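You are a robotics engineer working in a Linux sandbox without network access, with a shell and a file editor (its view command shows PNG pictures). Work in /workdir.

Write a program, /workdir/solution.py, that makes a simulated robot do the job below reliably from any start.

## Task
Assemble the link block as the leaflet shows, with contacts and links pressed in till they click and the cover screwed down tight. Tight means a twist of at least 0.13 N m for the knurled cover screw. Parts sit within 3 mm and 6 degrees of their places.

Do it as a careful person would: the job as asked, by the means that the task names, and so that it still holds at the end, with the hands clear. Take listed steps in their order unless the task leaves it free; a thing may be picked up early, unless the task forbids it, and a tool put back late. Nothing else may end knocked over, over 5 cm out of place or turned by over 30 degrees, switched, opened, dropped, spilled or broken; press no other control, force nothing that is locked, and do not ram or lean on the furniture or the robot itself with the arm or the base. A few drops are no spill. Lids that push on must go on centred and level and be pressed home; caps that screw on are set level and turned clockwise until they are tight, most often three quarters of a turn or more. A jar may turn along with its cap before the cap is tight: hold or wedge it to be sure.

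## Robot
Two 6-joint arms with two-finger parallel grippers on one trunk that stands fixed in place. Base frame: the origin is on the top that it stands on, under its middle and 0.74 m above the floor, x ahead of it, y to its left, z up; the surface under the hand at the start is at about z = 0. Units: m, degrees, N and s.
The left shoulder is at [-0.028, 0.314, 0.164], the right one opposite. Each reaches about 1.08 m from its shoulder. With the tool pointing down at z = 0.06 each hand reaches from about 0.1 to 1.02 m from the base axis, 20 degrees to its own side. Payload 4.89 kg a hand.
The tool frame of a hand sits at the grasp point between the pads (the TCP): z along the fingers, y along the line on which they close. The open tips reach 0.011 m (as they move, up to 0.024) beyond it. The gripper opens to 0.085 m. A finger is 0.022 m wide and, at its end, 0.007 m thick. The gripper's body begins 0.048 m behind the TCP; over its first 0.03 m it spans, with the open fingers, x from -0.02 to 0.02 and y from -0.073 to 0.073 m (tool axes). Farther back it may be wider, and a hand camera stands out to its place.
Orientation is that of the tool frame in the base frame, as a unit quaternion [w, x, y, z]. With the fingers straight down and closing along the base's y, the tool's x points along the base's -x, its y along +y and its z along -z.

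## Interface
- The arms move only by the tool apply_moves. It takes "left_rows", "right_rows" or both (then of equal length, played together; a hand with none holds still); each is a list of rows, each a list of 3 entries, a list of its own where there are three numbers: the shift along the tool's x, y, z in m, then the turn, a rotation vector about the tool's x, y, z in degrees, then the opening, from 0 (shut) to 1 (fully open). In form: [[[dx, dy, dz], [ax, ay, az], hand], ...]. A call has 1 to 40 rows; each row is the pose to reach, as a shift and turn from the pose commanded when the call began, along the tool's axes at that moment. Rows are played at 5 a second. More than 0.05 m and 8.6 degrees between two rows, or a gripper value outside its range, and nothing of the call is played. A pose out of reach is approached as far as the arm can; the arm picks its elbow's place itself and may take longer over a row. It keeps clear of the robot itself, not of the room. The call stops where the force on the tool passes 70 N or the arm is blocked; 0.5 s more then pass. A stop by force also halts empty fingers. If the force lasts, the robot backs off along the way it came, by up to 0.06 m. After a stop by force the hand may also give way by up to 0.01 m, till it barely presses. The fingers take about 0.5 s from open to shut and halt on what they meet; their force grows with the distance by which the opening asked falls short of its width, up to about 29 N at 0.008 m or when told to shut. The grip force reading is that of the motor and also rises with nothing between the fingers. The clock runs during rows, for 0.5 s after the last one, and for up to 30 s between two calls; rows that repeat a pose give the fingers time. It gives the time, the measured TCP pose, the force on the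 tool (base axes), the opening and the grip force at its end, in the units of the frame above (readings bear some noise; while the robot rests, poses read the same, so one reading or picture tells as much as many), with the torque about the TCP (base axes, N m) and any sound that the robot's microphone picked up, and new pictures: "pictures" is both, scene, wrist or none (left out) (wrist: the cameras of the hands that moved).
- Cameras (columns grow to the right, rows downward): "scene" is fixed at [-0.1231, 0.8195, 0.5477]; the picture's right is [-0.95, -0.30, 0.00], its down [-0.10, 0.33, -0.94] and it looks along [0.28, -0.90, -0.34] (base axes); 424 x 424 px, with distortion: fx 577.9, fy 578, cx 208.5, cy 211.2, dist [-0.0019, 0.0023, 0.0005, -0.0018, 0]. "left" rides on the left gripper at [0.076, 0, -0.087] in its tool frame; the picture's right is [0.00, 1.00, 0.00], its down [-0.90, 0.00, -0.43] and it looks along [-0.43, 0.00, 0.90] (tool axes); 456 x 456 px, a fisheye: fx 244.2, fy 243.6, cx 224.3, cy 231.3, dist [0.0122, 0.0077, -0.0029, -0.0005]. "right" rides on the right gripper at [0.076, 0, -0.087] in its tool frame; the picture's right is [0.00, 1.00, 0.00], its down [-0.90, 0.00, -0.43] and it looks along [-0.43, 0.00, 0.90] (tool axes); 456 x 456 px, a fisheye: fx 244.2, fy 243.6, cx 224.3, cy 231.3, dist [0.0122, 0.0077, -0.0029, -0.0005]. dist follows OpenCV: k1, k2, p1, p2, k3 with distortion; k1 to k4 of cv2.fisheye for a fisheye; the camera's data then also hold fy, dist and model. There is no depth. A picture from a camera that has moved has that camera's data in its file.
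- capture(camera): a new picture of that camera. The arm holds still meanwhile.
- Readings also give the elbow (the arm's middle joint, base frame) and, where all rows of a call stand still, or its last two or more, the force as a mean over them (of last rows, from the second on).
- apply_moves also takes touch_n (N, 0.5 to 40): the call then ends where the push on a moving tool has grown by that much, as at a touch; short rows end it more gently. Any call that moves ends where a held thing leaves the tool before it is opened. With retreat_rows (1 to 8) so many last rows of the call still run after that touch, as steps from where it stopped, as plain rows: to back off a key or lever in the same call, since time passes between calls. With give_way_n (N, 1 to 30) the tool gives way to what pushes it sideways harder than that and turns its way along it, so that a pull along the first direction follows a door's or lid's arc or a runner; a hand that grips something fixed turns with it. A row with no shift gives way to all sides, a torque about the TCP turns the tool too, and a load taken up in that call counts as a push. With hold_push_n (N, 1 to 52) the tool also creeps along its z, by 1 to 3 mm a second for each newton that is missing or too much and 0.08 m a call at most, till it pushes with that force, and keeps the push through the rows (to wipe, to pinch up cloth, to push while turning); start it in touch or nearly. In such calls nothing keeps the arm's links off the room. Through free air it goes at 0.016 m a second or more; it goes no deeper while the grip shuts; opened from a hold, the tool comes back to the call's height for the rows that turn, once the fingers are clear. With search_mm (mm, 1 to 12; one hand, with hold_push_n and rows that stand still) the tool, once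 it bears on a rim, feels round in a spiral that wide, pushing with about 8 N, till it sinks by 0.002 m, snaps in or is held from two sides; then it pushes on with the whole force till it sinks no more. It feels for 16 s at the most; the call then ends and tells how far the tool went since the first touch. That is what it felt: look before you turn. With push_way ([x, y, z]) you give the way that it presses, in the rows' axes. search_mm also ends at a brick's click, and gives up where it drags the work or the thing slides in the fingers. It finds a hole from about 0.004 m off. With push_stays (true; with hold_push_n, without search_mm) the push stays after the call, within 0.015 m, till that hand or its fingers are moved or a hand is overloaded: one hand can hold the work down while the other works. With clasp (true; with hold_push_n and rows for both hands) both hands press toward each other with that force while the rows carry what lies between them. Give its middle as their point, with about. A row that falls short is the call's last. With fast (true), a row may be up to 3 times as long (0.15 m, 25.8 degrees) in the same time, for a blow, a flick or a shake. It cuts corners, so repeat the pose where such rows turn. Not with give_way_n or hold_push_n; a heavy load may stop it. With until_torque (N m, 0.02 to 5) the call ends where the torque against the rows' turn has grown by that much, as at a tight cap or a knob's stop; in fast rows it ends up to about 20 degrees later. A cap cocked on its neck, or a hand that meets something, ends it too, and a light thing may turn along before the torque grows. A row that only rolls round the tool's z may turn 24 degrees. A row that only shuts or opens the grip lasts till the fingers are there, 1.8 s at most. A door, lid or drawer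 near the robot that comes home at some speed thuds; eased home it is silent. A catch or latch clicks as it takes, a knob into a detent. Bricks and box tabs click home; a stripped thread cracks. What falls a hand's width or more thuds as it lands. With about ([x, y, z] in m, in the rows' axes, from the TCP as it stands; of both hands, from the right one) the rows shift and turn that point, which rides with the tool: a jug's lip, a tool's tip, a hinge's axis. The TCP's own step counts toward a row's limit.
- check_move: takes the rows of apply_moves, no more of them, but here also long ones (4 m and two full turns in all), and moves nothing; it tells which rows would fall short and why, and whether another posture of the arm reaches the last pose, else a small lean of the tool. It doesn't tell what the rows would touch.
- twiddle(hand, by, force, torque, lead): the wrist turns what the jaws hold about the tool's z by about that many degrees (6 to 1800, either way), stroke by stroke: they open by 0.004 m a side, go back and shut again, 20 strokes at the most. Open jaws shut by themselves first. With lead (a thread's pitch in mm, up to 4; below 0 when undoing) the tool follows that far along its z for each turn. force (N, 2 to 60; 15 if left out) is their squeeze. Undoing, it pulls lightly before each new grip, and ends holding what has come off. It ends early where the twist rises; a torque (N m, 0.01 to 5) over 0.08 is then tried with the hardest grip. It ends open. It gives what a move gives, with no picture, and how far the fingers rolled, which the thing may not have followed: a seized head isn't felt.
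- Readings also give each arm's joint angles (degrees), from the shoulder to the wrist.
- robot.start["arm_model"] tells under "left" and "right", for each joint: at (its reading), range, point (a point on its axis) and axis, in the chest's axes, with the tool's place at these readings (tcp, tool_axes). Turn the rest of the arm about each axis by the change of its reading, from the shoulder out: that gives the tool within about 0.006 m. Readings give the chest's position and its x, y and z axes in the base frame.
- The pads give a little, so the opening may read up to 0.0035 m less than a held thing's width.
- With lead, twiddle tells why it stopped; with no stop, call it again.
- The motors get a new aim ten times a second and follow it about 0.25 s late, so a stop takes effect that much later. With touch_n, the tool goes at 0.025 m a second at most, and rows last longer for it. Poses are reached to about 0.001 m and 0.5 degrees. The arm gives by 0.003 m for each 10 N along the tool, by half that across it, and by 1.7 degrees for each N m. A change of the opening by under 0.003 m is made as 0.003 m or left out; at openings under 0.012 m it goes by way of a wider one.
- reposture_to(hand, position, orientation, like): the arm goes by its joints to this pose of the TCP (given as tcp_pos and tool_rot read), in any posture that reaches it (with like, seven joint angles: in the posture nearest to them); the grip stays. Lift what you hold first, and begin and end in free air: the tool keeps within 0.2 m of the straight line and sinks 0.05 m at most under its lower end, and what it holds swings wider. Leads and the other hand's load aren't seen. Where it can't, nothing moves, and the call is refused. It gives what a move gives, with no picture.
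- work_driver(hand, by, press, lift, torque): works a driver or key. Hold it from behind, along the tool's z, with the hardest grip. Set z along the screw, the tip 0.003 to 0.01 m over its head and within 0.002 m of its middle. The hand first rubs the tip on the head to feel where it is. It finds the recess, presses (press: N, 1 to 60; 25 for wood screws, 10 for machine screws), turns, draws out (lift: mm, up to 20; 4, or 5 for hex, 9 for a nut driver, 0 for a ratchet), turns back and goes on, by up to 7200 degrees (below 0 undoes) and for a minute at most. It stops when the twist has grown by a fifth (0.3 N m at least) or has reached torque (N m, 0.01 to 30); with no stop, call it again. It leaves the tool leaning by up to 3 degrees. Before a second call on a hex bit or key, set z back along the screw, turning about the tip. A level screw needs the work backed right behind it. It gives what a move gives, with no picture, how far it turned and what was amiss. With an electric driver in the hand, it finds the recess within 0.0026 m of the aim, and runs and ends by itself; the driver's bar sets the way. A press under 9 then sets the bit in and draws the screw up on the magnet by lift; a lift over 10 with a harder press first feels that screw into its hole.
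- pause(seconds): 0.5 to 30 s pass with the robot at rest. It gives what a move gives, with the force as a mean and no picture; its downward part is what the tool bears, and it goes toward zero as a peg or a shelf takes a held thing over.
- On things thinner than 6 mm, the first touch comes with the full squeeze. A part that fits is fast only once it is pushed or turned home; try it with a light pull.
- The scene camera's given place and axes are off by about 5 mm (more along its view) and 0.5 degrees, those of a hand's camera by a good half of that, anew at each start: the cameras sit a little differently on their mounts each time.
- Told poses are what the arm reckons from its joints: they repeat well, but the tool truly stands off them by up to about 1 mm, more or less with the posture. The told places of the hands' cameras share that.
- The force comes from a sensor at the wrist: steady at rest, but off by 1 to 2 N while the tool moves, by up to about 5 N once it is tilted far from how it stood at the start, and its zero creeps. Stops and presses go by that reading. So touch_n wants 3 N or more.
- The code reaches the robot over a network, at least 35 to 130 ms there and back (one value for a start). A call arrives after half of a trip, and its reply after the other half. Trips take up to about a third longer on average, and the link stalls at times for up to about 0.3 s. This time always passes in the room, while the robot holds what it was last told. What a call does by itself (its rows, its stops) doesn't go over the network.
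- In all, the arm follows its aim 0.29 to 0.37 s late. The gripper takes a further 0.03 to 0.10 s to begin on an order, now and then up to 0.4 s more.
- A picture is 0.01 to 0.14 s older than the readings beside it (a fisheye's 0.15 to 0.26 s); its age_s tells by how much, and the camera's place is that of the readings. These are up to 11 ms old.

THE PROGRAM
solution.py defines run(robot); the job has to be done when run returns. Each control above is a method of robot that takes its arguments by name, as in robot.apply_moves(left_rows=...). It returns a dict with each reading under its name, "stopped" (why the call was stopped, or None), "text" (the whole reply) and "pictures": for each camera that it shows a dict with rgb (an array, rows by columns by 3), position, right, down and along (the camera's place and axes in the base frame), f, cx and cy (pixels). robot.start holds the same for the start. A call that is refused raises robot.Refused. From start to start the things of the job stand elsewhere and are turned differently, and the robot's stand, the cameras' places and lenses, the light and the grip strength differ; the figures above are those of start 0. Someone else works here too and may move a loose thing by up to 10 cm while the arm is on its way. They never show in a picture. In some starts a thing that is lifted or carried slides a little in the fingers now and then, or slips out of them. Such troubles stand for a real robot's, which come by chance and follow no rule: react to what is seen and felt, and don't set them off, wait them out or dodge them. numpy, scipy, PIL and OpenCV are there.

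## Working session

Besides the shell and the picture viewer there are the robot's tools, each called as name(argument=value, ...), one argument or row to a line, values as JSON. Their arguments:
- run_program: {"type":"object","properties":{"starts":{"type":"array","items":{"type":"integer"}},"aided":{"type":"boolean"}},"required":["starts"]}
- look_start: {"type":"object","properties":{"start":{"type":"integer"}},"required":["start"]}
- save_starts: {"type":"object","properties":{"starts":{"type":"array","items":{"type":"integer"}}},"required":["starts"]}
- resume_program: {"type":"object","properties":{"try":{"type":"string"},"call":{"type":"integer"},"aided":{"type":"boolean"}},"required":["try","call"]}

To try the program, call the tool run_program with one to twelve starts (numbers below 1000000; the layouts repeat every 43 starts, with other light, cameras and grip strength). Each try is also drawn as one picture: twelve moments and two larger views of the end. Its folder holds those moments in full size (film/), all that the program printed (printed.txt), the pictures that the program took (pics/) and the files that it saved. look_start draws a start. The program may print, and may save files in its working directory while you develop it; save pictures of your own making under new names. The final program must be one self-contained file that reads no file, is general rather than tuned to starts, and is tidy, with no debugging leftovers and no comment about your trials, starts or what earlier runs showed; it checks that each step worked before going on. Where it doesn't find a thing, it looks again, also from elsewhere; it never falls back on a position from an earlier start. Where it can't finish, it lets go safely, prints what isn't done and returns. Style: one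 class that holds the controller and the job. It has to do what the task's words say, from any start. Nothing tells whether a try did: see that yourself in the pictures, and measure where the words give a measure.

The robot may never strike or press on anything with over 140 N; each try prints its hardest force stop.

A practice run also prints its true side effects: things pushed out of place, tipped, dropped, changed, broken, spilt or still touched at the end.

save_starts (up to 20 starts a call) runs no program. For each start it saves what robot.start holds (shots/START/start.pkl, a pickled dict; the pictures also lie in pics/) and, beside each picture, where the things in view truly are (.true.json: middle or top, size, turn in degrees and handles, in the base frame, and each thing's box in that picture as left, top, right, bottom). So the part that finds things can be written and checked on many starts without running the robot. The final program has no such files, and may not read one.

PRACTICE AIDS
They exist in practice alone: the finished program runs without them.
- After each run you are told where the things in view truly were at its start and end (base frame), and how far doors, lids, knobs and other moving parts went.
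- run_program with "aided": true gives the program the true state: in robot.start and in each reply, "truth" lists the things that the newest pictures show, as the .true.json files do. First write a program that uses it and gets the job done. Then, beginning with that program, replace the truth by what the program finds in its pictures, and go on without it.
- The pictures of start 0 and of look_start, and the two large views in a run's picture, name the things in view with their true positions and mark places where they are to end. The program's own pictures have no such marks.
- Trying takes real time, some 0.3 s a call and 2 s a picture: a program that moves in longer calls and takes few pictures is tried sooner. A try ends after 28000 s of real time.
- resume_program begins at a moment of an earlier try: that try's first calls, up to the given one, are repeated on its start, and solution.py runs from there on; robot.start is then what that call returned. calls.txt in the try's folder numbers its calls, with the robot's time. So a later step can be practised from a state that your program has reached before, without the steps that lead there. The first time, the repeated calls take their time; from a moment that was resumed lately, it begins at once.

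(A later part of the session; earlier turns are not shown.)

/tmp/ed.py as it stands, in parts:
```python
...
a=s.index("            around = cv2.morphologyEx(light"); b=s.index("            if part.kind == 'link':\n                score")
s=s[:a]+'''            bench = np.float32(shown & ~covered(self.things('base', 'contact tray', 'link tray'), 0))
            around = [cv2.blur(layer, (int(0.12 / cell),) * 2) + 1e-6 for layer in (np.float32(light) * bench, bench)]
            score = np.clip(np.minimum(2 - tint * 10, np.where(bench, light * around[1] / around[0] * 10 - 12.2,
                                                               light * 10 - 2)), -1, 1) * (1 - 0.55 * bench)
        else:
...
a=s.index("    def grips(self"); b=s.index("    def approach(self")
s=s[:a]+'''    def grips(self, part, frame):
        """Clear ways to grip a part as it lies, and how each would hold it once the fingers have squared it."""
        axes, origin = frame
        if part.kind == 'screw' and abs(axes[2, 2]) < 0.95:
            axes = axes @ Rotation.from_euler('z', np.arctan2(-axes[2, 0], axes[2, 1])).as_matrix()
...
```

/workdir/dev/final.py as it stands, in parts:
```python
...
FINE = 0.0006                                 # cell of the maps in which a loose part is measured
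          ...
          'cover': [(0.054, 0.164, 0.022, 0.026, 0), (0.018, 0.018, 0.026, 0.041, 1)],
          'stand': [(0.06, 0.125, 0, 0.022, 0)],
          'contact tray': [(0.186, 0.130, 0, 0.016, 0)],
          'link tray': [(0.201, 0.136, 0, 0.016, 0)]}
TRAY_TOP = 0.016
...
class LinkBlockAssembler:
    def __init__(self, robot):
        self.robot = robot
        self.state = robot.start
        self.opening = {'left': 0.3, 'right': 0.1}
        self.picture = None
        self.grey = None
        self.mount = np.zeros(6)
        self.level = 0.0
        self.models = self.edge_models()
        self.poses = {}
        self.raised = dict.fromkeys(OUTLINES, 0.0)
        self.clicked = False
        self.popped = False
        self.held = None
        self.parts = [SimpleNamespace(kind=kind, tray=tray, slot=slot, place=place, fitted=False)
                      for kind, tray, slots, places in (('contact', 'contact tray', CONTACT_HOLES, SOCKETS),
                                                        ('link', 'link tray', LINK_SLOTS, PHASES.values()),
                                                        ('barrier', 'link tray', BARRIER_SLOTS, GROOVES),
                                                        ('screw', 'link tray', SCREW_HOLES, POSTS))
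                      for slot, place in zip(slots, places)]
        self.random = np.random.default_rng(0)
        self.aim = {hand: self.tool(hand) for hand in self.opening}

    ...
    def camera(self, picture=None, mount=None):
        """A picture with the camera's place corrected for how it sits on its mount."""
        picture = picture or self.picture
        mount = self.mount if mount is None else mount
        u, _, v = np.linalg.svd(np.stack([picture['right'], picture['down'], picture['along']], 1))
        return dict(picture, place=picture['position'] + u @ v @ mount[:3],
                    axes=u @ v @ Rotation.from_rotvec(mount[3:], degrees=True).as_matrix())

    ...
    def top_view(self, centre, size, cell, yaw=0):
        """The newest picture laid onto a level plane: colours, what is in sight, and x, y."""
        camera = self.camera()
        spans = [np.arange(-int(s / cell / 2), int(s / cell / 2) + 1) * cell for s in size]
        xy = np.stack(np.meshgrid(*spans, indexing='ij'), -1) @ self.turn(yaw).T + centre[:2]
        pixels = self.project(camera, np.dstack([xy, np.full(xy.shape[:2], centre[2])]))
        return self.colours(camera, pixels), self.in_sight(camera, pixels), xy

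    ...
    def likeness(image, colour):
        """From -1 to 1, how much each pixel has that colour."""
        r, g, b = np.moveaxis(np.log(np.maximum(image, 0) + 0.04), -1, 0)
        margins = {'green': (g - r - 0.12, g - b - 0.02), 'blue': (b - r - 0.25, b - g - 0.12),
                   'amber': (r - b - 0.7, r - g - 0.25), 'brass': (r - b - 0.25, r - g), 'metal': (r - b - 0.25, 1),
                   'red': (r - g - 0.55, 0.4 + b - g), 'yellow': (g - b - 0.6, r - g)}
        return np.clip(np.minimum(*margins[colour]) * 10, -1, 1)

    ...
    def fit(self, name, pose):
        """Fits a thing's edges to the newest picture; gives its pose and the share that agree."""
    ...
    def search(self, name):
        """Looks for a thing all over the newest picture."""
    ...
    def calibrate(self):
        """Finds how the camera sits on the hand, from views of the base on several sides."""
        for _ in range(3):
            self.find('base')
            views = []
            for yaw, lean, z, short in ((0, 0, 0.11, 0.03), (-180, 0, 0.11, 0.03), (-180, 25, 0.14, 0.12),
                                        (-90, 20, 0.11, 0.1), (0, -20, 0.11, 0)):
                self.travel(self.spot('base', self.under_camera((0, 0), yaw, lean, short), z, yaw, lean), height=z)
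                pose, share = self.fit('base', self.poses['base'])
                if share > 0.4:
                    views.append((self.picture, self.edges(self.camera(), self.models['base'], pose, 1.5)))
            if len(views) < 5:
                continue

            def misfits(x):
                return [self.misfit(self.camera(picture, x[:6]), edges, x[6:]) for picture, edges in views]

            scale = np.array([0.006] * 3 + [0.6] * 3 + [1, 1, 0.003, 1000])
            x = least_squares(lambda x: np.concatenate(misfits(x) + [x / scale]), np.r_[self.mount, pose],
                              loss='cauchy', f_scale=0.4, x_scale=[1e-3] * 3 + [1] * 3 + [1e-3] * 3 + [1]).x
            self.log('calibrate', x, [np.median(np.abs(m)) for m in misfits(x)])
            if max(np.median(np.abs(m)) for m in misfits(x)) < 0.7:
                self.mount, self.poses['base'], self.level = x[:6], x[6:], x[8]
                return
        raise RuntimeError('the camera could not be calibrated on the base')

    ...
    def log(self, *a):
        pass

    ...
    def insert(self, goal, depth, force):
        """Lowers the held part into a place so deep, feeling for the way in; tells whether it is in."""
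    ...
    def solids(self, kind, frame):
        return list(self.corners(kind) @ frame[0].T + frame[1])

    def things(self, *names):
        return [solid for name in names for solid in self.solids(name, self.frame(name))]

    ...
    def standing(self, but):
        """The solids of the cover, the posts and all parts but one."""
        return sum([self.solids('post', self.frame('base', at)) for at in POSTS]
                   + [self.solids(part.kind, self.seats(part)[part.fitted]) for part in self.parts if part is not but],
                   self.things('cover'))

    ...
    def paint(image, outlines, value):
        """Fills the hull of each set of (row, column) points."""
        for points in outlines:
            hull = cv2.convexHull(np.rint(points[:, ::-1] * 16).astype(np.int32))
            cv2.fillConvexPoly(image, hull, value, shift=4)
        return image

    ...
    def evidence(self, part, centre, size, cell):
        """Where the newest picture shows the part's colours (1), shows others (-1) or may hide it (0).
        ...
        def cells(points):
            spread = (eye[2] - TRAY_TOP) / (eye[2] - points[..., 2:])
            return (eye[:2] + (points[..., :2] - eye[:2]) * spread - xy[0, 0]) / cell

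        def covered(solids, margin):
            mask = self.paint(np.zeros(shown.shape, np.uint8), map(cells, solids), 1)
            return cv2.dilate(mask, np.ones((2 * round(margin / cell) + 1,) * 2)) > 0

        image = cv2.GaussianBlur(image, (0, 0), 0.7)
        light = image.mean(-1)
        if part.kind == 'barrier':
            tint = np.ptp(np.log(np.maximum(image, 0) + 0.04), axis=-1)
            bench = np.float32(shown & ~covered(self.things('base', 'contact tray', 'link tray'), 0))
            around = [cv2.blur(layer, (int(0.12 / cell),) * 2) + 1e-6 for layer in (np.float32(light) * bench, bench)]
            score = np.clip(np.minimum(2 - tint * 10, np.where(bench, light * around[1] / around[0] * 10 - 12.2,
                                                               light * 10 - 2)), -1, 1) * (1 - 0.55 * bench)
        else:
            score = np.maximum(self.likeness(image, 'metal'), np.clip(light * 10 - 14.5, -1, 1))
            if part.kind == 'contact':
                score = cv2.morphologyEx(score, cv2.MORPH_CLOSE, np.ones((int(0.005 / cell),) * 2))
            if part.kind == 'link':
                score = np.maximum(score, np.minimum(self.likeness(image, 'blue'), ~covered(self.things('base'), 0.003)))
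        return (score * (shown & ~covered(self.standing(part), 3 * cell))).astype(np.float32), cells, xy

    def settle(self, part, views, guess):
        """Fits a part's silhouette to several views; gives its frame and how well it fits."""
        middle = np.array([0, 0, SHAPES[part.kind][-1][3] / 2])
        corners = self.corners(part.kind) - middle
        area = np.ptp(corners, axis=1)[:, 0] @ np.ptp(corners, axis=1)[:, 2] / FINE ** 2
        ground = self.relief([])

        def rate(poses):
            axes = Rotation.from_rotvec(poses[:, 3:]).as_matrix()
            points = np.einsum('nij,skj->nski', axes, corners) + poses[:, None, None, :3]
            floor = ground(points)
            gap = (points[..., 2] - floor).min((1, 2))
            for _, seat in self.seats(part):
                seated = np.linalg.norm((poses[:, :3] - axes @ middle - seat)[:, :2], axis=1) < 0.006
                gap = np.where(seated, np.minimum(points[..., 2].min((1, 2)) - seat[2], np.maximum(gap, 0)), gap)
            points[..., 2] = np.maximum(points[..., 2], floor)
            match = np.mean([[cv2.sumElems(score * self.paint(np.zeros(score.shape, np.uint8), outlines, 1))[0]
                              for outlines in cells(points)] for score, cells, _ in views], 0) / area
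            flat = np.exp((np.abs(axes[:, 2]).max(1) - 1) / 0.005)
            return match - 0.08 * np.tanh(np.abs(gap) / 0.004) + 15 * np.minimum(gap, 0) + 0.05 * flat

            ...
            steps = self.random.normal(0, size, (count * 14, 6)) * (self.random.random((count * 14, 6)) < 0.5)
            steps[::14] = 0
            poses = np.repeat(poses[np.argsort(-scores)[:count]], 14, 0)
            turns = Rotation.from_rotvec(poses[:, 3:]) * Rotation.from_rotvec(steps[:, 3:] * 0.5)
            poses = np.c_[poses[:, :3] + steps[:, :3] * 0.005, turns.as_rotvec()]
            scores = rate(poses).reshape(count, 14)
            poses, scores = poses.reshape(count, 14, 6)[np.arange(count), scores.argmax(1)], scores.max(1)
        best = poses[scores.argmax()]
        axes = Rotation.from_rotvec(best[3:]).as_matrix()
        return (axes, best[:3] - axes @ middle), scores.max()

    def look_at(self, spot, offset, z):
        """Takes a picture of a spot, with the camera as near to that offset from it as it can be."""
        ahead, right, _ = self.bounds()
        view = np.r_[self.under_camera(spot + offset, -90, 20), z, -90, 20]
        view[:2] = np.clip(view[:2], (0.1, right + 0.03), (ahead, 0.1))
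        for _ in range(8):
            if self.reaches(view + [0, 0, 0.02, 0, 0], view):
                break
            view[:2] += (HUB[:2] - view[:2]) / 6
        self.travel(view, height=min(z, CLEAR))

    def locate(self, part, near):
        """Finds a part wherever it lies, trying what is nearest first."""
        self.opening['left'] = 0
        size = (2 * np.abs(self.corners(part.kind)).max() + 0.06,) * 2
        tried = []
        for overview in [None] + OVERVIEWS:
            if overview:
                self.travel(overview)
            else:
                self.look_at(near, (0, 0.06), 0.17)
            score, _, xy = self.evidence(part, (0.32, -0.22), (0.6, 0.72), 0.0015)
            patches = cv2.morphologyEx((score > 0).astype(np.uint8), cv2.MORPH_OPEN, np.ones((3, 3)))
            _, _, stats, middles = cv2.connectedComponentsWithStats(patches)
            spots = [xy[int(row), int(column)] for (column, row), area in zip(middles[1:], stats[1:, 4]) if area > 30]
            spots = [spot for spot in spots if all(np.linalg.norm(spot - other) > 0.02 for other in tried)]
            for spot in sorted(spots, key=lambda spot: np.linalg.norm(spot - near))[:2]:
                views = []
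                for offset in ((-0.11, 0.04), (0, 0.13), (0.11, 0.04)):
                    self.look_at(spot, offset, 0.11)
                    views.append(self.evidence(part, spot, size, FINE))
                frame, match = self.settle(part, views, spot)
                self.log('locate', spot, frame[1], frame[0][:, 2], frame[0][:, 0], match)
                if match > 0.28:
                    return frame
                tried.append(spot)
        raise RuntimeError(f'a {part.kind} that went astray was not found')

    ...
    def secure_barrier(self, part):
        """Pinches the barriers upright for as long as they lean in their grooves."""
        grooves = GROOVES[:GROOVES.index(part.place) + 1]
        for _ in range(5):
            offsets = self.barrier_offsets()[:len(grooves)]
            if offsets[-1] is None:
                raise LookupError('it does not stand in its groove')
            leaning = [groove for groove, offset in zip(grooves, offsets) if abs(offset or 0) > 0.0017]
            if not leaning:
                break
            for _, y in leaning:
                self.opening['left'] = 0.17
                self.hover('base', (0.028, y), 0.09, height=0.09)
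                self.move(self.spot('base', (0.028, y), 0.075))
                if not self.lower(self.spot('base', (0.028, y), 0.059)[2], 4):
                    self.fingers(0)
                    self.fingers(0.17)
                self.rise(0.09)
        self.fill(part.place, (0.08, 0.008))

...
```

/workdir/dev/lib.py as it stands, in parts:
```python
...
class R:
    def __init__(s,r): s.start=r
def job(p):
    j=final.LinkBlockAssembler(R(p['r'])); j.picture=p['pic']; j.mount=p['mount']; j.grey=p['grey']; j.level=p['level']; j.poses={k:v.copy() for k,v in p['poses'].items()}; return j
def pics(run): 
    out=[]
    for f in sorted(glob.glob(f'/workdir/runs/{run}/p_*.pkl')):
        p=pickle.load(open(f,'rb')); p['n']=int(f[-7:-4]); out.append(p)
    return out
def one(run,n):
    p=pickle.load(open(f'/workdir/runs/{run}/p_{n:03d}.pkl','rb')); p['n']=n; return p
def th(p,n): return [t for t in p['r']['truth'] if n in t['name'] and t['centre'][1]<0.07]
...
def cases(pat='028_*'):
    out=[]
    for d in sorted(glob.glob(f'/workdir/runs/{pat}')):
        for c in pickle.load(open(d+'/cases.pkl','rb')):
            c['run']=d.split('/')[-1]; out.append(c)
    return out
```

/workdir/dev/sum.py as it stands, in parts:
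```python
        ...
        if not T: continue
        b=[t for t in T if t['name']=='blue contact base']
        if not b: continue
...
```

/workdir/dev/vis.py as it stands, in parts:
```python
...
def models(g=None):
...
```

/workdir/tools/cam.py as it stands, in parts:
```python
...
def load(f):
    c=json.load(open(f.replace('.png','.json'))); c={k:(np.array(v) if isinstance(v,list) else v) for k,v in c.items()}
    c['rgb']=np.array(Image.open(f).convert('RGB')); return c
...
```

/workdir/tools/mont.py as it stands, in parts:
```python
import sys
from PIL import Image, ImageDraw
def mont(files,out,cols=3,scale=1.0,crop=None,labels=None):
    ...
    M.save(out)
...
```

View /workdir/v/a.png

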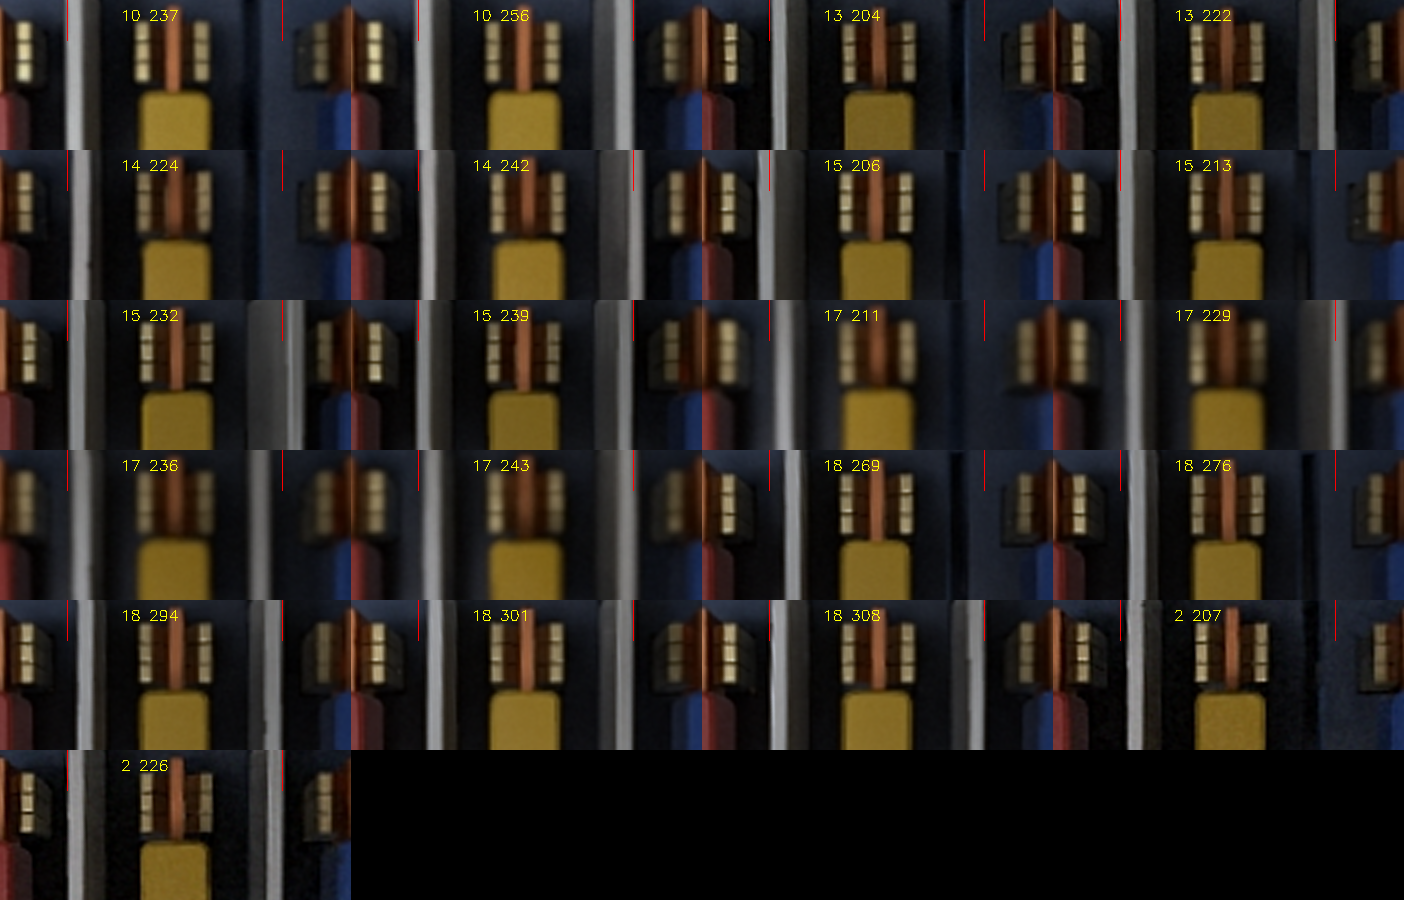

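```bash
cd /workdir && cat > /tmp/a.py <<'E'
import sys; sys.path.insert(0,'/workdir/dev')
from lib import *
for run in sys.argv[1:]:
    o=[]
    for p in pics(run):
        b=[t for t in th(p,'barrier') if t['centre'][2]>0.04 and t['centre'][2]<0.05]
        if b: o.append(f"{p['n']}:{','.join(str(t['tilt']) for t in b)}")
    print(run,' '.join(o))
E
python3 /tmp/a.py 031_start17 031_start14 031_start18 031_start2 031_start15; sed -n '/#243 /,/#262 /p' runs/031_start17/log.txt | cut -c1-170
```

```text
031_start17 208:2 210:2 211:2 215:2 222:2 229:2,3 230:2,3 236:2,5 237:2,5 243:2,0 246:2,0 247:2,0 253:2,0 271:2,0 278:2,0 284:2,0 299:4,0 306:4,0 313:5,0
031_start14 224:2 229:2 236:2 242:0,2 245:0,2 246:0,2 252:0,2 270:0,2 277:0,2 283:0,0 298:0,0 305:0,0 312:0,0
031_start18 269:6 270:6 276:3 281:3 288:3 294:4,0 295:4,0 301:3,0 302:3,0 308:1,0 311:1,0 312:1,0 318:1,0 336:0,0 343:0,0 349:0,0 364:0,0 371:0,0 377:0,0
031_start2 207:1 212:1 219:1 226:0,0 229:0,0 230:0,0 236:0,0 255:0,0 262:0,0 268:0,0 283:0,0 290:0,0 296:0,0
031_start15 206:3 207:3 213:0 218:0 225:0 232:0,6 233:0,6 239:0,0 242:0,0 243:0,0 249:0,0 267:0,0 274:0,0 280:0,0 295:0,0 302:0,0 308:0,0
#243 t501.0 move<travel<hover [ 310.8 -287.9   88.8] F [ 0.2 -0.3 -0.1] o 0.0147 0.  
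   >> confirm base [  0.3465  -0.2211  -0.0008 -28.6973] 0.4946
   >> barriers [np.float64(-0.0010999999999999968), np.float64(0.00030000000000000165)]
#244 t502.4 move<rise<travel [ 310.9 -288.1  125. ] F [-0.3 -0.5 -0.1] o 0.0339 0.1  
#245 t506.4 move<travel<hover [ 241.5 -212.5  124.8] F [ 0.4 -0.7  0.5] o 0.0339 0.1  
#246 t507.9 move<travel<hover [ 240.8 -212.8   89.5] F [ 0.  -0.2  0.5] o 0.0339 0.  
   >> confirm cover [ 0.2036 -0.2093 -0.0007 -4.3543] 0.7429
#247 t509.5 move<travel<hover [ 203.2 -209.4   69.2] F [ 0.5 -0.3  0.5] o 0.0339 0.  
   >> confirm cover [ 0.2042 -0.2096 -0.0007 -4.4507] 0.7289
#248 t510.7 move<take<fit_cover [ 203.3 -209.4   69.2] F [ 0.2 -0.1  0.2] o 0.0339 0.1  
#249 t513.9 feel<lower<take [ 204.2 -209.9   26.6] F [-0.4 -0.6  0.1] o 0.0339 0. {'touch_n': 6} 
#250 t515.2 fingers<take<fit_cover [ 204.2 -210.    26.7] F [-0.2 -0.2  0.1] o 0.0176 41.9  
#251 t517.4 feel<take<fit_cover [ 203.9 -209.2   46.9] F [ 0.4 -0.4 -0.7] o 0.0176 41.9 {'touch_n': 15} 
#252 t519.2 move<rise<take [ 203.8 -209.3  125.2] F [ 0.1 -0.1 -0.7] o 0.0176 41.8  
#253 t521.5 move<travel<hover [ 386.1 -242.8  124.4] F [-0.4 -0.2 -0.5] o 0.0176 41.8  
      held amber clear cover [ 0.  -0.2 -4.6] yaw -118. tilt 0.
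   >> confirm base [  0.347   -0.2212  -0.0009 -28.7363] 0.7664
#254 t522.7 move<install<fit_cover [ 347.3 -220.8  124.2] F [ 0.5 -0.1 -0.3] o 0.0176 41.8  
#255 t524.1 move<insert<install [ 347.  -221.    91.9] F [ 0.4 -0.1 -0.3] o 0.0176 41.7  
#256 t526.5 feel<lower<insert [ 347.3 -221.3   73.9] F [ 0.8 -0.5  0.8] o 0.0176 41.5 {'touch_n': 5} ["stopped in row 9 (left hand): TOUCH"]
   >> insert [ 0.0003 -0.0001  0.0003 -0.0862  0.1109] 0. 0.
#257 t527.9 fingers<release<install [ 347.3 -221.3   73.8] F [ 0.4 -0.2  0.4] o 0.0339 0.1  
#258 t529.2 move<rise<cover_lies_flat [ 347.2 -221.2  100. ] F [-0.2 -0.7  0. ] o 0.0339 0.1  
#259 t532.6 move<cover_lies_flat<fit_cover [ 370.9 -177.6   99. ] F [ 0.  -0.6 -0.2] o 0.0339 0.  
#260 t533.8 move<press<cover_lies_flat [ 370.9 -177.4   87.7] F [ 0.1 -0.3  0.2] o 0. 31.5  
#261 t536.5 feel<lower<press [ 371.2 -177.5   72.9] F [ 0.2 -0.5  1.1] o 0. 31.6 {'touch_n': 5} ["stopped in row 11 (left hand): TOUCH"]
   >> press 0.0008 0.
#262 t537.9 move<press<cover_lies_flat [ 370.8 -177.7   88.1] F [ 0.6 -0.2 -0.4] o 0. 31.4  
```

```bash
cd /workdir && grep "locate \[\|plan" runs/030_start14/log.txt runs/030_start2/log.txt | cut -c1-200; tail -32 runs/030_start14/log.txt | grep -c check; cat > /tmp/a.py <<'E'
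import sys; sys.path.insert(0,'/workdir/dev')
from lib import *
from PIL import Image
ims=[]
for n in (290,292,294,296):
    p=one('030_start14',n); j=job(p); j.poses['stand']=j.poses['cover']
    for q in j.parts[:9]: q.fitted=True
    im=j.top_view(np.array([0.316,-0.346,0.016]),(0.15,0.15),0.0005)[0]
    sc=j.evidence(j.parts[9],np.array([0.316,-0.346]),(0.15,0.15),0.0005)[0]
    ims.append(np.vstack([np.clip(im*130,0,255).astype(np.uint8)[::-1,::-1],np.repeat(((sc+1)*127).astype(np.uint8)[::-1,::-1,None],3,2)]))
    print(im[150,150],im[20,150],im[280,150])
Image.fromarray(np.hstack(ims)).save('/workdir/v/a.png')
E
python3 /tmp/a.py
```

```text
runs/030_start14/log.txt:   >> locate [ 0.344 -0.073] [ 0.3444 -0.0649  0.0037] [-0.0031  0.0071  1.    ] [ 0.6858  0.7277 -0.0031] 0.9804
runs/030_start14/log.txt:   >> locate [ 0.3155 -0.4015] [ 0.3159 -0.3979  0.0485] [ 0.0168  0.1405 -0.9899] [-0.9928  0.1202  0.0002] 0.6273
runs/030_start14/log.txt:   >> plan [  0.3163  -0.3942   0.0089 -96.9028   0.    ] 0.076 0. 0.9998 [  0.3126  -0.3995   0.0086 -96.9086   8.1356] 1.
runs/030_start14/log.txt:   >> locate [ 0.314 -0.346] [ 0.3122 -0.364   0.0017] [0.1162 0.9932 0.0042] [-0.9932  0.1162 -0.0058] 0.1577
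runs/030_start14/log.txt:   >> locate [ 0.3005 -0.508 ] [ 0.273  -0.5095  0.0112] [0.4228 0.5462 0.7231] [-0.9009  0.3394  0.2704] 0.1343
runs/030_start14/log.txt:#304 t599.7 move<travel<locate [ 361.3 -199.3  229.4] F [-0.2 -0.1  0.4] o 0. 20.1  
runs/030_start14/log.txt:   >> locate [ 0.173 -0.439] [ 0.1297 -0.4031  0.0016] [ 0.9174 -0.0992  0.3855] [ 0.1108  0.9938 -0.0079] 0.3477
runs/030_start2/log.txt:   >> locate [ 0.317  -0.4045] [ 0.318  -0.4003  0.0486] [ 0.0251  0.1046 -0.9942] [-0.9924  0.1223 -0.0122] 0.5581
runs/030_start2/log.txt:   >> locate [ 0.3155 -0.394 ] [ 0.3198 -0.3738  0.017 ] [-0.1184 -0.9922 -0.0396] [ 0.9926 -0.1171 -0.033 ] 1.0163
31
[0.98 0.98 0.98] [0.82 0.82 0.82] [0.45 0.47 0.46]
[0.58 0.57 0.55] [0.29 0.28 0.26] [0.58 0.58 0.57]
[0.91 0.9  0.89] [0.79 0.8  0.81] [0.54 0.55 0.54]
[1.05 1.05 1.06] [0.84 0.84 0.84] [0.62 0.62 0.62]
```

View /workdir/v/a.png

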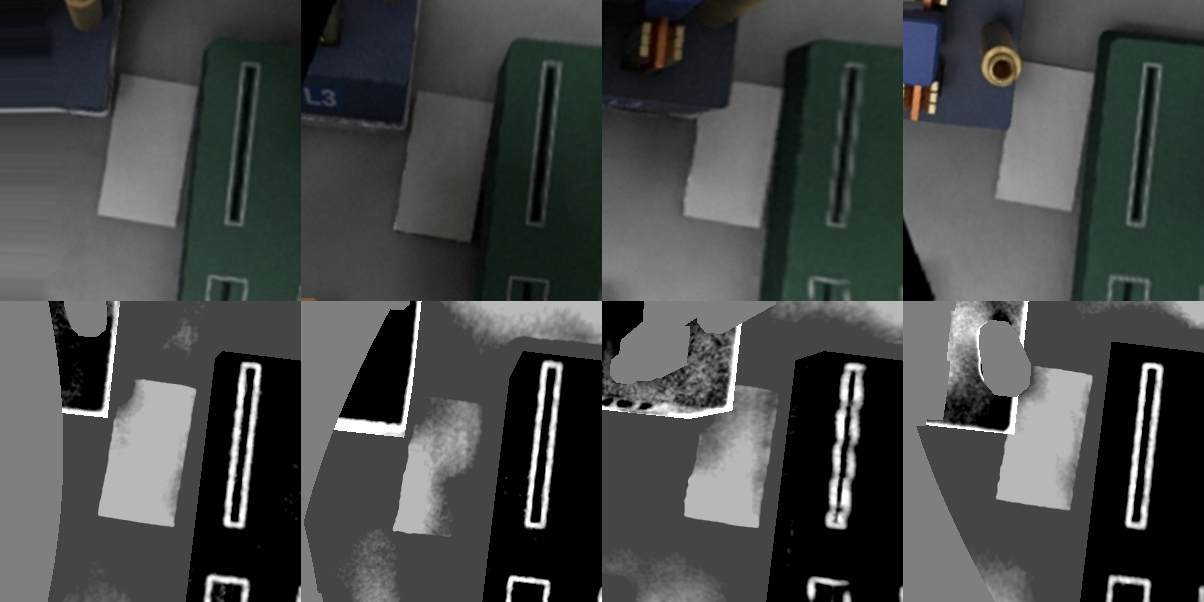

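```bash
cd /workdir && cat dev/t6.py; python3 - <<'E'
import pickle
for s in (0,5,20):
    st=pickle.load(open(f'/workdir/shots/{s}/start.pkl','rb'))
    m=st['arm_model']['right']
    print(type(m), m.keys() if hasattr(m,'keys') else len(m)); print(str(m)[:420]); print(st['chest position'] if 'chest position' in st else [k for k in st if 'chest' in k])
E
```

```text
import sys,time; sys.path.insert(0,'/workdir/dev')
from lib import *
from multiprocessing import Pool
C=cases()
KIND={'fork':('contact',0),'screw':('screw',11),'blade':('link',6),'barrier':('barrier',9)}
def setup(i):
    c=C[i]; kind,k0=KIND[c['name']]; ps=[one(c['run'],n) for n in c['pics']]; j=job(ps[0]); j.poses=dict(c['poses'],stand=c['poses']['cover']); gone=[]; part=j.parts[k0+c['key']]
    extra=[]
    for d in C[:i]:
        if d['run']==c['run'] and d['name'] in KIND:
            gone.append(j.parts[KIND[d['name']][1]+d['key']])
            if d['name']==c['name'] or c['name']!='barrier': extra.append(d)
    j.parts=[p for p in j.parts if not any(p is g for g in gone)]
    try: F=pickle.load(open('/tmp/frames.pkl','rb'))
    except Exception: F={}
    add=sum([j.solids(KIND[d['name']][0],F[C.index(d)]) for d in extra if C.index(d) in F],[])
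    st=j.standing; j.standing=lambda but: st(but)+add
    return c,ps,j,part
def go(i):
    cv2.setNumThreads(1)
    c,ps,j,part=setup(i); t=c['truth']; guess=np.array(t['centre'])+np.random.default_rng(i).normal(0,0.003,3); views=[]
    t0=time.time(); size=2*np.abs(j.corners(part.kind)).max()+0.06
    for p in ps[1:]:
        j.picture=p['pic']; views.append(j.evidence(part,guess,(size,size),0.0006))
    fr,q=j.settle(part,views,guess[:2]); mid=fr[1]+fr[0][:,2]*SHAPES[part.kind][-1][3]/2
    ims=[]
    for (score,cells,_),p in zip(views,ps[1:]):
        j.picture=p['pic']; im=np.clip(j.top_view(np.r_[guess[:2],0.016],(size,size),0.0006)[0]*150,0,255).astype(np.uint8).copy()
        im[score==0]//=2; im[...,2]=np.where(score>0,200,im[...,2])
        m=j.paint(np.zeros(score.shape,np.uint8),cells(np.array(j.solids(part.kind,fr))),1)
        im[(m>0)&(cv2.erode(m,np.ones((3,3)))==0)]=255; n=im.shape[0]//6; ims.append(cv2.resize(im[n:-n,n:-n],(110,110)))
    while len(ims)<3: ims.append(ims[0]*0)
    tilt=np.degrees(np.arccos(fr[0][2,2]))
    return i,fr,np.hstack(ims),f"{i} {part.kind} err {((mid-t['centre'])*1e3).round(1)} tilt {tilt:.0f}/{t['tilt']} q {q:.2f} {time.time()-t0:.1f}s"
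if __name__=='__main__':
    idx=[int(a) for a in sys.argv[1:]] or [i for i,c in enumerate(C) if c['name'] in KIND]
    out=Pool(2).map(go,idx,1)
    if len(sys.argv)==1: pickle.dump({o[0]:o[1] for o in out},open('/tmp/frames.pkl','wb'))
    for o in out: print(o[3])
    mont([o[2] for o in out],'/workdir/v/a.png',5,1.0 if len(idx)>15 else 1.15,labels=[str(o[0]) for o in out])
<class 'dict'> dict_keys(['at', 'range', 'point', 'axis', 'slides', 'tcp', 'tool_axes'])
{'at': [-13.29, -35.35, 0.0, 116.27, 80.99, 89.97, -13.3], 'range': [[-170.0, 170.0], [-95.0, 112.0], [0.0, 0.0], [2.0, 164.0], [-66.0, 273.0], [-170.0, 170.0], [-175.0, 175.0]], 'point': [[0.06, -0.42, 0.0], [0.0917, -0.2857, 0.0], [0.0917, -0.2857, 0.0], [-0.1777, -0.3567, 0.3467], [0.1991, -0.4457, 0.4085], [0.2282, -0.3221, 0.4085], [0.3257, -0.345, 0.3087]], 'axis': [[0.0, 0.0, 1.0], [0.2299, 0.9732, 0.0], [0.0,
[-0.0001, 0.0001, 0.1639]
<class 'dict'> dict_keys(['at', 'range', 'point', 'axis', 'slides', 'tcp', 'tool_axes'])
{'at': [-15.87, -38.4, 0.0, 129.38, 91.08, 89.92, -15.95], 'range': [[-170.0, 170.0], [-95.0, 112.0], [0.0, 0.0], [2.0, 164.0], [-66.0, 273.0], [-170.0, 170.0], [-175.0, 175.0]], 'point': [[0.06, -0.42, 0.0], [0.0977, -0.2873, 0.0], [0.0977, -0.2873, 0.0], [-0.192, -0.3411, 0.3331], [0.185, -0.4483, 0.3264], [0.2197, -0.3261, 0.3264], [0.3161, -0.3534, 0.2265]], 'axis': [[0.0, 0.0, 1.0], [0.2734, 0.9619, 0.0], [0.0, 
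[-0.0, 0.0, 0.164]
<class 'dict'> dict_keys(['at', 'range', 'point', 'axis', 'slides', 'tcp', 'tool_axes'])
{'at': [-22.14, -43.26, 0.0, 130.52, 87.31, 89.98, -22.14], 'range': [[-170.0, 170.0], [-95.0, 112.0], [0.0, 0.0], [2.0, 164.0], [-66.0, 273.0], [-170.0, 170.0], [-175.0, 175.0]], 'point': [[0.06, -0.42, 0.0], [0.112, -0.2922, 0.0], [0.112, -0.2922, 0.0], [-0.2072, -0.3038, 0.3095], [0.1555, -0.4513, 0.3283], [0.2034, -0.3337, 0.3283], [0.2961, -0.3713, 0.2284]], 'axis': [[0.0, 0.0, 1.0], [0.3768, 0.9263, 0.0], [0.0,
[-0.0001, 0.0001, 0.1638]
```

```bash
cd /workdir && python3 - <<'E'
s=open('dev/final.py').read()
def rep(a,b,n=1):
    global s
    assert s.count(a)==n,(a,s.count(a))
    s=s.replace(a,b)
rep("""                pose, share = self.fit('base', self.poses['base'])
                if share > 0.4:
                    views.append((self.picture, self.edges(self.camera(), self.models['base'], pose, 1.5)))
            if len(views) < 5:
                continue
""","""                pose = self.search('base')
                edges = pose is not None and self.edges(self.camera(), self.models['base'], pose, 1.5)
                if edges:
                    views.append((self.picture, edges))
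            if len(views) < 4:
                continue
""")
rep("np.r_[self.mount, pose],\n","np.r_[self.mount, self.poses['base']],\n")
rep("""            x = least_squares(lambda x: np.concatenate(misfits(x) + [x / scale]), np.r_[self.mount, self.poses['base']],
                              loss='cauchy', f_scale=0.4, x_scale=[1e-3] * 3 + [1] * 3 + [1e-3] * 3 + [1]).x
""","""            x = np.r_[self.mount, self.poses['base']]
            for tolerance in (10, 0.4):
                x = least_squares(lambda x: np.concatenate(misfits(x) + [x / scale]), x, loss='cauchy',
                                  f_scale=tolerance, x_scale=[1e-3] * 3 + [1] * 3 + [1e-3] * 3 + [1]).x
""")
rep("""          'stand': [(0.06, 0.125, 0, 0.022, 0)],
""","""          'stand': [(0.06, 0.125, 0, 0.022, 0)],
          'right arm': [(0.155, 0.155, 0, 0.12, 1)],
""")
rep("        self.poses = {}\n","        self.poses = {'right arm': np.r_[robot.start['arm_model']['right']['point'][0][:2], 0, 0]}\n")
rep("""        \"\"\"The solids of the cover, the posts and all parts but one.\"\"\"""","""        \"\"\"The solids of the right arm's foot, the cover, the posts and all parts but one.\"\"\"""")
rep("""                   self.things('cover'))""","""                   self.things('cover', 'right arm'))""")
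rep("""        axes = Rotation.from_rotvec(best[3:]).as_matrix()
        return (axes, best[:3] - axes @ middle), scores.max()
""","""        axes = Rotation.from_rotvec(best[3:]).as_matrix()
        return axes, best[:3] - axes @ middle

    def contrast(self, part, views, frame):
        \"\"\"How much more of a part's colours there is inside its silhouette than round about it.\"\"\"
        contrasts = []
        for score, cells, _ in views:
            inside = self.paint(np.zeros(score.shape, np.uint8), map(cells, self.solids(part.kind, frame)), 1)
            around = cv2.dilate(inside, np.ones((15, 15))) - inside
            contrasts.append(cv2.mean(score, inside)[0] - cv2.mean(score, around)[0])
        return np.mean(contrasts)
""")
rep("""\"\"\"Fits a part's silhouette to several views; gives its frame and how well it fits.\"\"\"""","""\"\"\"The frame in which a part's silhouette fits several views best.\"\"\"""")
rep("""                frame, match = self.settle(part, views, spot)
""","""                frame = self.settle(part, views, spot)
                match = self.contrast(part, views, frame)
""")
rep("if abs(offset or 0) > 0.0017]","if abs(offset or 0) > 0.0008]")
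open('dev/final.py','w').write(s)
t=open('dev/t6.py').read()
t=t.replace("fr,q=j.settle(part,views,guess[:2]);","fr=j.settle(part,views,guess[:2]); q=j.contrast(part,views,fr);").replace("j.poses=dict(c['poses'],stand=c['poses']['cover'])","j.poses=dict(j.poses,**c['poses'],stand=c['poses']['cover'])")
open('dev/t6.py','w').write(t)
t=open('dev/lib.py').read()
t=t.replace("def __init__(s,r): s.start=r","def __init__(s,r): s.start=dict(r,arm_model={'right':{'point':[[0.06,-0.42,0]]}})").replace("j.poses={k:v.copy() for k,v in p['poses'].items()}","j.poses.update({k:v.copy() for k,v in p['poses'].items()})")
open('dev/lib.py','w').write(t)
E
python3 dev/t6.py | awk '{print $1,$2,$(NF-4),$(NF-3),$(NF-1)}' | paste - - - -
cat > /tmp/a.py <<'E'
import sys; sys.path.insert(0,'/workdir/dev')
from lib import *
for ns,g in (((292,294,296),(0.314,-0.346)),((298,300,302),(0.3005,-0.508)),((306,308,310),(0.173,-0.439))):
    views=[]
    for n in ns:
        try: p=one('030_start14',n)
        except: p=one('030_start14',n+1)
        j=job(p); j.poses['stand']=j.poses['cover']
        for q in j.parts[:9]: q.fitted=True
        views.append(j.evidence(j.parts[9],np.array(g),(0.144,0.144),FINE))
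    fr=j.settle(j.parts[9],views,np.array(g)); print(fr[1]*1e3,fr[0][:,2],j.contrast(j.parts[9],views,fr))
E
python3 /tmp/a.py
```

```text
0 contact tilt 91/90 1.47	1 contact tilt 17/18 1.67	2 contact tilt 90/90 1.66	3 screw tilt 92/90 1.77
4 screw tilt 58/60 1.50	5 link tilt 1/0 1.58	6 link tilt 89/90 1.48	7 barrier tilt 4/0 1.60
9 contact tilt 90/90 1.72	10 contact tilt 90/90 1.71	11 contact tilt 90/90 1.73	12 screw tilt 60/60 1.68
13 screw tilt 179/180 1.81	14 link tilt 90/90 1.40	15 link tilt 43/50 1.40	16 barrier tilt 171/3 1.52
18 contact tilt 89/90 1.75	19 contact tilt 89/90 1.62	20 contact tilt 90/90 1.80	21 screw tilt 93/90 1.71
22 screw tilt 89/90 1.18	23 link tilt 90/90 1.56	24 link tilt 91/90 1.24	25 barrier tilt 91/90 1.49
27 contact tilt 91/90 1.67	28 contact tilt 91/90 1.77	29 contact tilt 90/90 1.78	30 screw tilt 1/0 1.65
31 screw tilt 90/90 0.00	32 link tilt 90/121 1.64	33 link tilt 92/90 1.51	34 barrier tilt 179/4 1.52
36 contact tilt 89/90 1.78	37 contact tilt 90/90 1.73	38 contact tilt 90/90 1.78	39 screw tilt 91/90 1.12
40 screw tilt 44/180 1.34	41 link tilt 179/176 1.63	42 link tilt 90/90 1.49	43 barrier tilt 32/25 1.40
45 contact tilt 1/0 1.56	46 contact tilt 90/90 1.73	47 contact tilt 90/90 1.67	48 screw tilt 91/90 1.33
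49 screw tilt 90/90 1.50	50 link tilt 91/90 1.68	51 link tilt 90/90 1.71	52 barrier tilt 90/90 1.39
[ 311.94 -322.41    2.62] [-0.12 -0.99 -0.02] 0.4411308123116226
[ 293.23 -512.7     9.89] [-0.15  0.64  0.75] 0.908533427325211Traceback (most recent call last):
  File "/tmp/a.py", line 6, in <module>
    try: p=one('030_start14',n)
           ~~~^^^^^^^^^^^^^^^^^
  File "/workdir/dev/lib.py", line 17, in one
    p=pickle.load(open(f'/workdir/runs/{run}/p_{n:03d}.pkl','rb')); p['n']=n; return p
                  ~~~~^^^^^^^^^^^^^^^^^^^^^^^^^^^^^^^^^^^^^^^^^^^
FileNotFoundError: [Errno 2] No such file or directory: '/workdir/runs/030_start14/p_306.pkl'

During handling of the above exception, another exception occurred:

Traceback (most recent call last):
  File "/tmp/a.py", line 7, in <module>
    except: p=one('030_start14',n+1)
              ~~~^^^^^^^^^^^^^^^^^^^
  File "/workdir/dev/lib.py", line 17, in one
    p=pickle.load(open(f'/workdir/runs/{run}/p_{n:03d}.pkl','rb')); p['n']=n; return p
                  ~~~~^^^^^^^^^^^^^^^^^^^^^^^^^^^^^^^^^^^^^^^^^^^
FileNotFoundError: [Errno 2] No such file or directory: '/workdir/runs/030_start14/p_307.pkl'
```

```bash
cd /workdir && python3 - <<'E'
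s=open('dev/final.py').read()
def rep(a,b,n=1):
    global s
    assert s.count(a)==n,(a,s.count(a))
    s=s.replace(a,b)
a=s.index("        axes = Rotation.from_rotvec(best[3:]).as_matrix()\n        return axes, best"); b=s.index("    def look_at")
s=s[:a]+'''        axes = Rotation.from_rotvec(best[3:]).as_matrix()
        points = corners @ axes.T + best[:3]
        return (axes, best[:3] - axes @ middle), np.mean([covers(np.clip(score * 2.5, -1, 1), cells(points))
                                                          for score, cells, _ in views])

'''+s[b:]
rep("""        def rate(poses):
""","""        def covers(score, outlines):
            return cv2.sumElems(score * self.paint(np.zeros(score.shape, np.uint8), outlines, 1))[0] / area

        def rate(poses):
""")
rep("""            match = np.mean([[cv2.sumElems(score * self.paint(np.zeros(score.shape, np.uint8), outlines, 1))[0]
                              for outlines in cells(points)] for score, cells, _ in views], 0) / area
""","""            match = np.mean([[covers(score, outlines) for outlines in cells(points)] for score, cells, _ in views], 0)
""")
rep("""\"\"\"The frame in which a part's silhouette fits several views best.\"\"\"""","""\"\"\"Fits a part's silhouette to several views; gives its frame and how well it fits.\"\"\"""")
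rep("""                frame = self.settle(part, views, spot)
                match = self.contrast(part, views, frame)
""","""                frame, match = self.settle(part, views, spot)
""")
open('dev/final.py','w').write(s)
t=open('dev/t6.py').read()
t=t.replace("fr=j.settle(part,views,guess[:2]); q=j.contrast(part,views,fr);","fr,q=j.settle(part,views,guess[:2]);")
open('dev/t6.py','w').write(t)
E
cat > /tmp/a.py <<'E'
import sys; sys.path.insert(0,'/workdir/dev')
from lib import *
print(cases()[31]['truth'])
ns=[p['n'] for p in pics('030_start14') if p['n']>304 and 'look_at' in p['who']]
for ns,g in (((292,294,296),(0.314,-0.346)),((298,300,302),(0.3005,-0.508)),(ns[:3],(0.173,-0.439))):
    views=[]
    for n in ns:
        p=one('030_start14',n)
        j=job(p); j.poses['stand']=j.poses['cover']
        for q in j.parts[:9]: q.fitted=True
        views.append(j.evidence(j.parts[9],np.array(g),(0.144,0.144),FINE))
    fr,q=j.settle(j.parts[9],views,np.array(g)); print(fr[1]*1e3,fr[0][:,2],q)
E
python3 /tmp/a.py; python3 dev/t6.py | awk '{print $1,$2,$(NF-3),$(NF-1)}' | paste - - - - - -
```

```text
{'name': 'knurled cover screw', 'centre': [0.722, -0.371, 0.01], 'size': [0.02, 0.02, 0.023], 'yaw': 150.0, 'tilt': 90, 'foot_top_z': [-0.004, 0.024]}
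[ 311.94 -322.41    2.62] [-0.12 -0.99 -0.02] 0.18392962971741167
[ 293.23 -512.7     9.89] [-0.15  0.64  0.75] 0.13150006214030704
[ 168.59 -405.62   17.8 ] [-1.    0.1  -0.01] 0.6439774260329277
0 contact 91/90 1.24	1 contact 17/18 0.93	2 contact 90/90 1.23	3 screw 92/90 1.54	4 screw 58/60 1.45	5 link 1/0 0.55
6 link 89/90 0.88	7 barrier 4/0 0.54	9 contact 90/90 1.34	10 contact 90/90 1.29	11 contact 90/90 1.31	12 screw 60/60 1.60
13 screw 179/180 1.04	14 link 90/90 1.17	15 link 43/50 1.42	16 barrier 171/3 0.47	18 contact 89/90 1.32	19 contact 89/90 1.18
20 contact 90/90 1.36	21 screw 93/90 1.52	22 screw 89/90 1.06	23 link 90/90 1.15	24 link 91/90 1.11	25 barrier 91/90 1.06
27 contact 91/90 1.32	28 contact 91/90 1.35	29 contact 90/90 1.39	30 screw 1/0 1.81	31 screw 90/90 0.00	32 link 90/121 0.96
33 link 92/90 1.15	34 barrier 179/4 0.42	36 contact 89/90 1.37	37 contact 90/90 1.30	38 contact 90/90 1.36	39 screw 91/90 1.00
40 screw 44/180 1.38	41 link 179/176 0.43	42 link 90/90 1.04	43 barrier 32/25 0.91	45 contact 1/0 0.61	46 contact 90/90 1.22
47 contact 90/90 1.26	48 screw 91/90 1.30	49 screw 90/90 1.41	50 link 91/90 1.12	51 link 90/90 1.25	52 barrier 90/90 0.94
```

```bash
cd /workdir && cat > /tmp/a.py <<'E'
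import sys; sys.path.insert(0,'/workdir/dev')
from lib import *
from PIL import Image
ns=[p['n'] for p in pics('030_start14') if p['n']>304 and 'look_at' in p['who']]
cols=[]
for ns,g in (((292,294,296),(0.314,-0.346)),(ns[:3],(0.173,-0.439))):
    for n in ns:
        p=one('030_start14',n)
        j=job(p); j.poses['stand']=j.poses['cover']
        for q in j.parts[:9]: q.fitted=True
        sc=j.evidence(j.parts[9],np.array(g),(0.144,0.144),FINE)[0]
        im=j.top_view(np.r_[g,0.016],(0.144,0.144),FINE)[0]
        cols.append(np.vstack([np.clip(im*130,0,255).astype(np.uint8)[::-1,::-1],np.repeat(((sc+1)*127).astype(np.uint8)[::-1,::-1,None],3,2)]))
Image.fromarray(np.hstack(cols)).save('/workdir/v/a.png')
E
python3 /tmp/a.py
```

```text
(no output)
```

View /workdir/v/a.png

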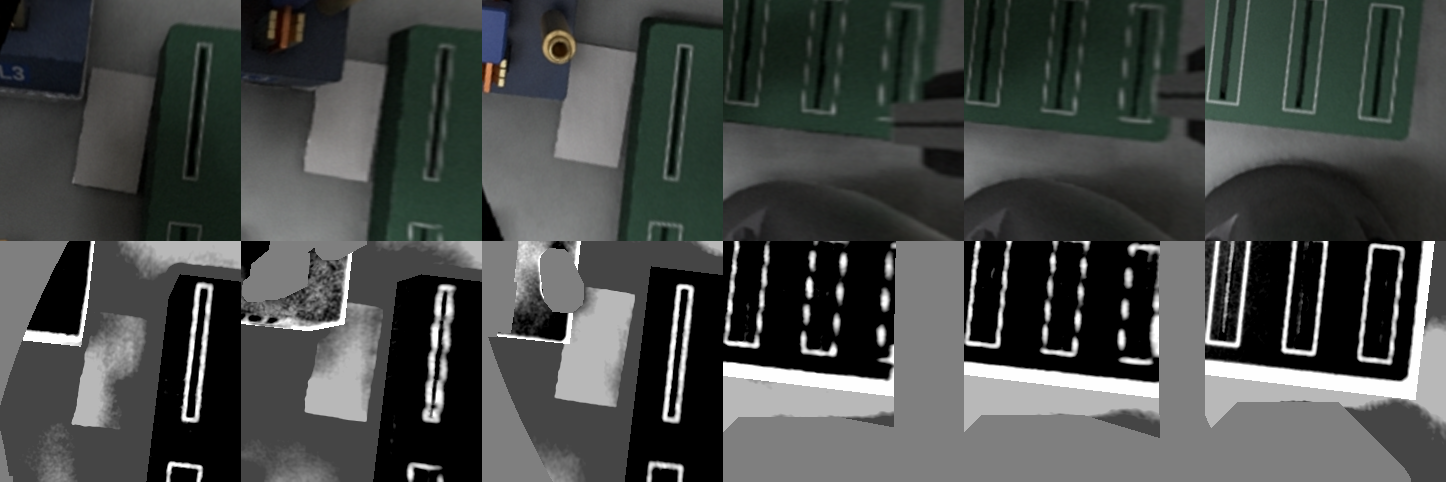

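```bash
cd /workdir && python3 - <<'E'
s=open('dev/final.py').read()
def rep(a,b,n=1):
    global s
    assert s.count(a)==n,(a,s.count(a))
    s=s.replace(a,b)
a=s.index("        image = cv2.GaussianBlur(image, (0, 0), 0.7)\n"); b=s.index("    def settle")
s=s[:a]+'''        image = cv2.GaussianBlur(image, (0, 0), 0.7)
        light = image.mean(-1)
        shown &= ~covered(self.standing(part), 3 * cell)
        if part.kind == 'barrier':
            tint = np.ptp(np.log(np.maximum(image, 0) + 0.04), axis=-1)
            kit = covered(self.things('base', 'contact tray', 'link tray'), 0.002)
            bench, kit = np.float32(shown & ~kit), cv2.erode(np.uint8(kit), np.ones((2 * round(0.004 / cell) + 1,) * 2))
            level = np.log(np.maximum(light, 0.05)).astype(np.float32)
            around = [cv2.GaussianBlur(layer, (0, 0), SIG / cell) + 1e-6 for layer in (level * bench, bench)]
            score = np.where(kit, light * 10 - 2, (level - around[0] / around[1]) * GAIN - BIAS)
            score = np.clip(np.minimum(2 - tint * 10, score), -1, 1) * (kit + 0.45 * bench)
        else:
            score = np.maximum(self.likeness(image, 'metal'), np.clip(light * 10 - 14.5, -1, 1))
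            if part.kind == 'contact':
                score = cv2.morphologyEx(score, cv2.MORPH_CLOSE, np.ones((int(0.005 / cell),) * 2))
            if part.kind == 'link':
                score = np.maximum(score, np.minimum(self.likeness(image, 'blue'), ~covered(self.things('base'), 0.003)))
        return (score * shown).astype(np.float32), cells, xy

'''+s[b:]
open('dev/final.py','w').write(s)
E
cat > /tmp/a.py <<'E'
import sys; sys.path.insert(0,'/workdir/dev')
from lib import *
from PIL import Image
ns0=[p['n'] for p in pics('030_start14') if p['n']>304 and 'look_at' in p['who']]
rows=[]
for final.SIG,final.GAIN,final.BIAS in ((0.03,10,1.2),(0.015,20,0.8),(0.008,30,0.4)):
  cols=[]
  for ns,g in (((292,294,296),(0.314,-0.346)),(ns0[:3],(0.173,-0.439))):
    views=[]
    for n in ns:
        p=one('030_start14',n)
        j=job(p); j.poses['stand']=j.poses['cover']
        for nm in ('base','link tray'):
            t=[t for t in one('030_start14',304)['r']['truth'] if t['name']=={'base':'blue contact base','link tray':'green kit board'}[nm] and abs(t['centre'][1]-j.poses[nm][1])<0.02]
            if t: j.poses[nm][:2]=t[0]['centre'][:2]
        j.poses['link tray'][:2]=(0.2613,-0.4363)
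        for q in j.parts[:9]: q.fitted=True
        views.append(j.evidence(j.parts[9],np.array(g),(0.144,0.144),FINE)); sc=views[-1][0]
        cols.append(np.repeat(((sc+1)*127).astype(np.uint8)[::-1,::-1,None],3,2))
    fr,q=j.settle(j.parts[9],views,np.array(g)); print(final.SIG,(fr[1]+fr[0][:,2]*0.021)*1e3,fr[0][:,2],q)
  rows.append(np.hstack(cols))
Image.fromarray(np.vstack(rows)).save('/workdir/v/a.png')
E
python3 /tmp/a.py
```

```text
0.03 [ 315.81 -343.47    2.99] [0.15 0.99 0.02] 0.540958841173127
0.03 [ 160.56 -466.97   21.63] [-0.01  0.02 -1.  ] 0.003559353697932975
0.015 [ 315.49 -344.29    1.93] [0.18 0.98 0.01] 0.685594885236307
0.015 [ 156.02 -470.81   21.48] [ 0.01 -0.01  1.  ] 0.07182422199301837
0.008 [ 315.31 -345.06    2.79] [0.16 0.99 0.01] 0.5721000694337343
0.008 [ 154.04 -463.87   21.18] [-0.01 -0.01 -1.  ] 0.10744414806259178
```

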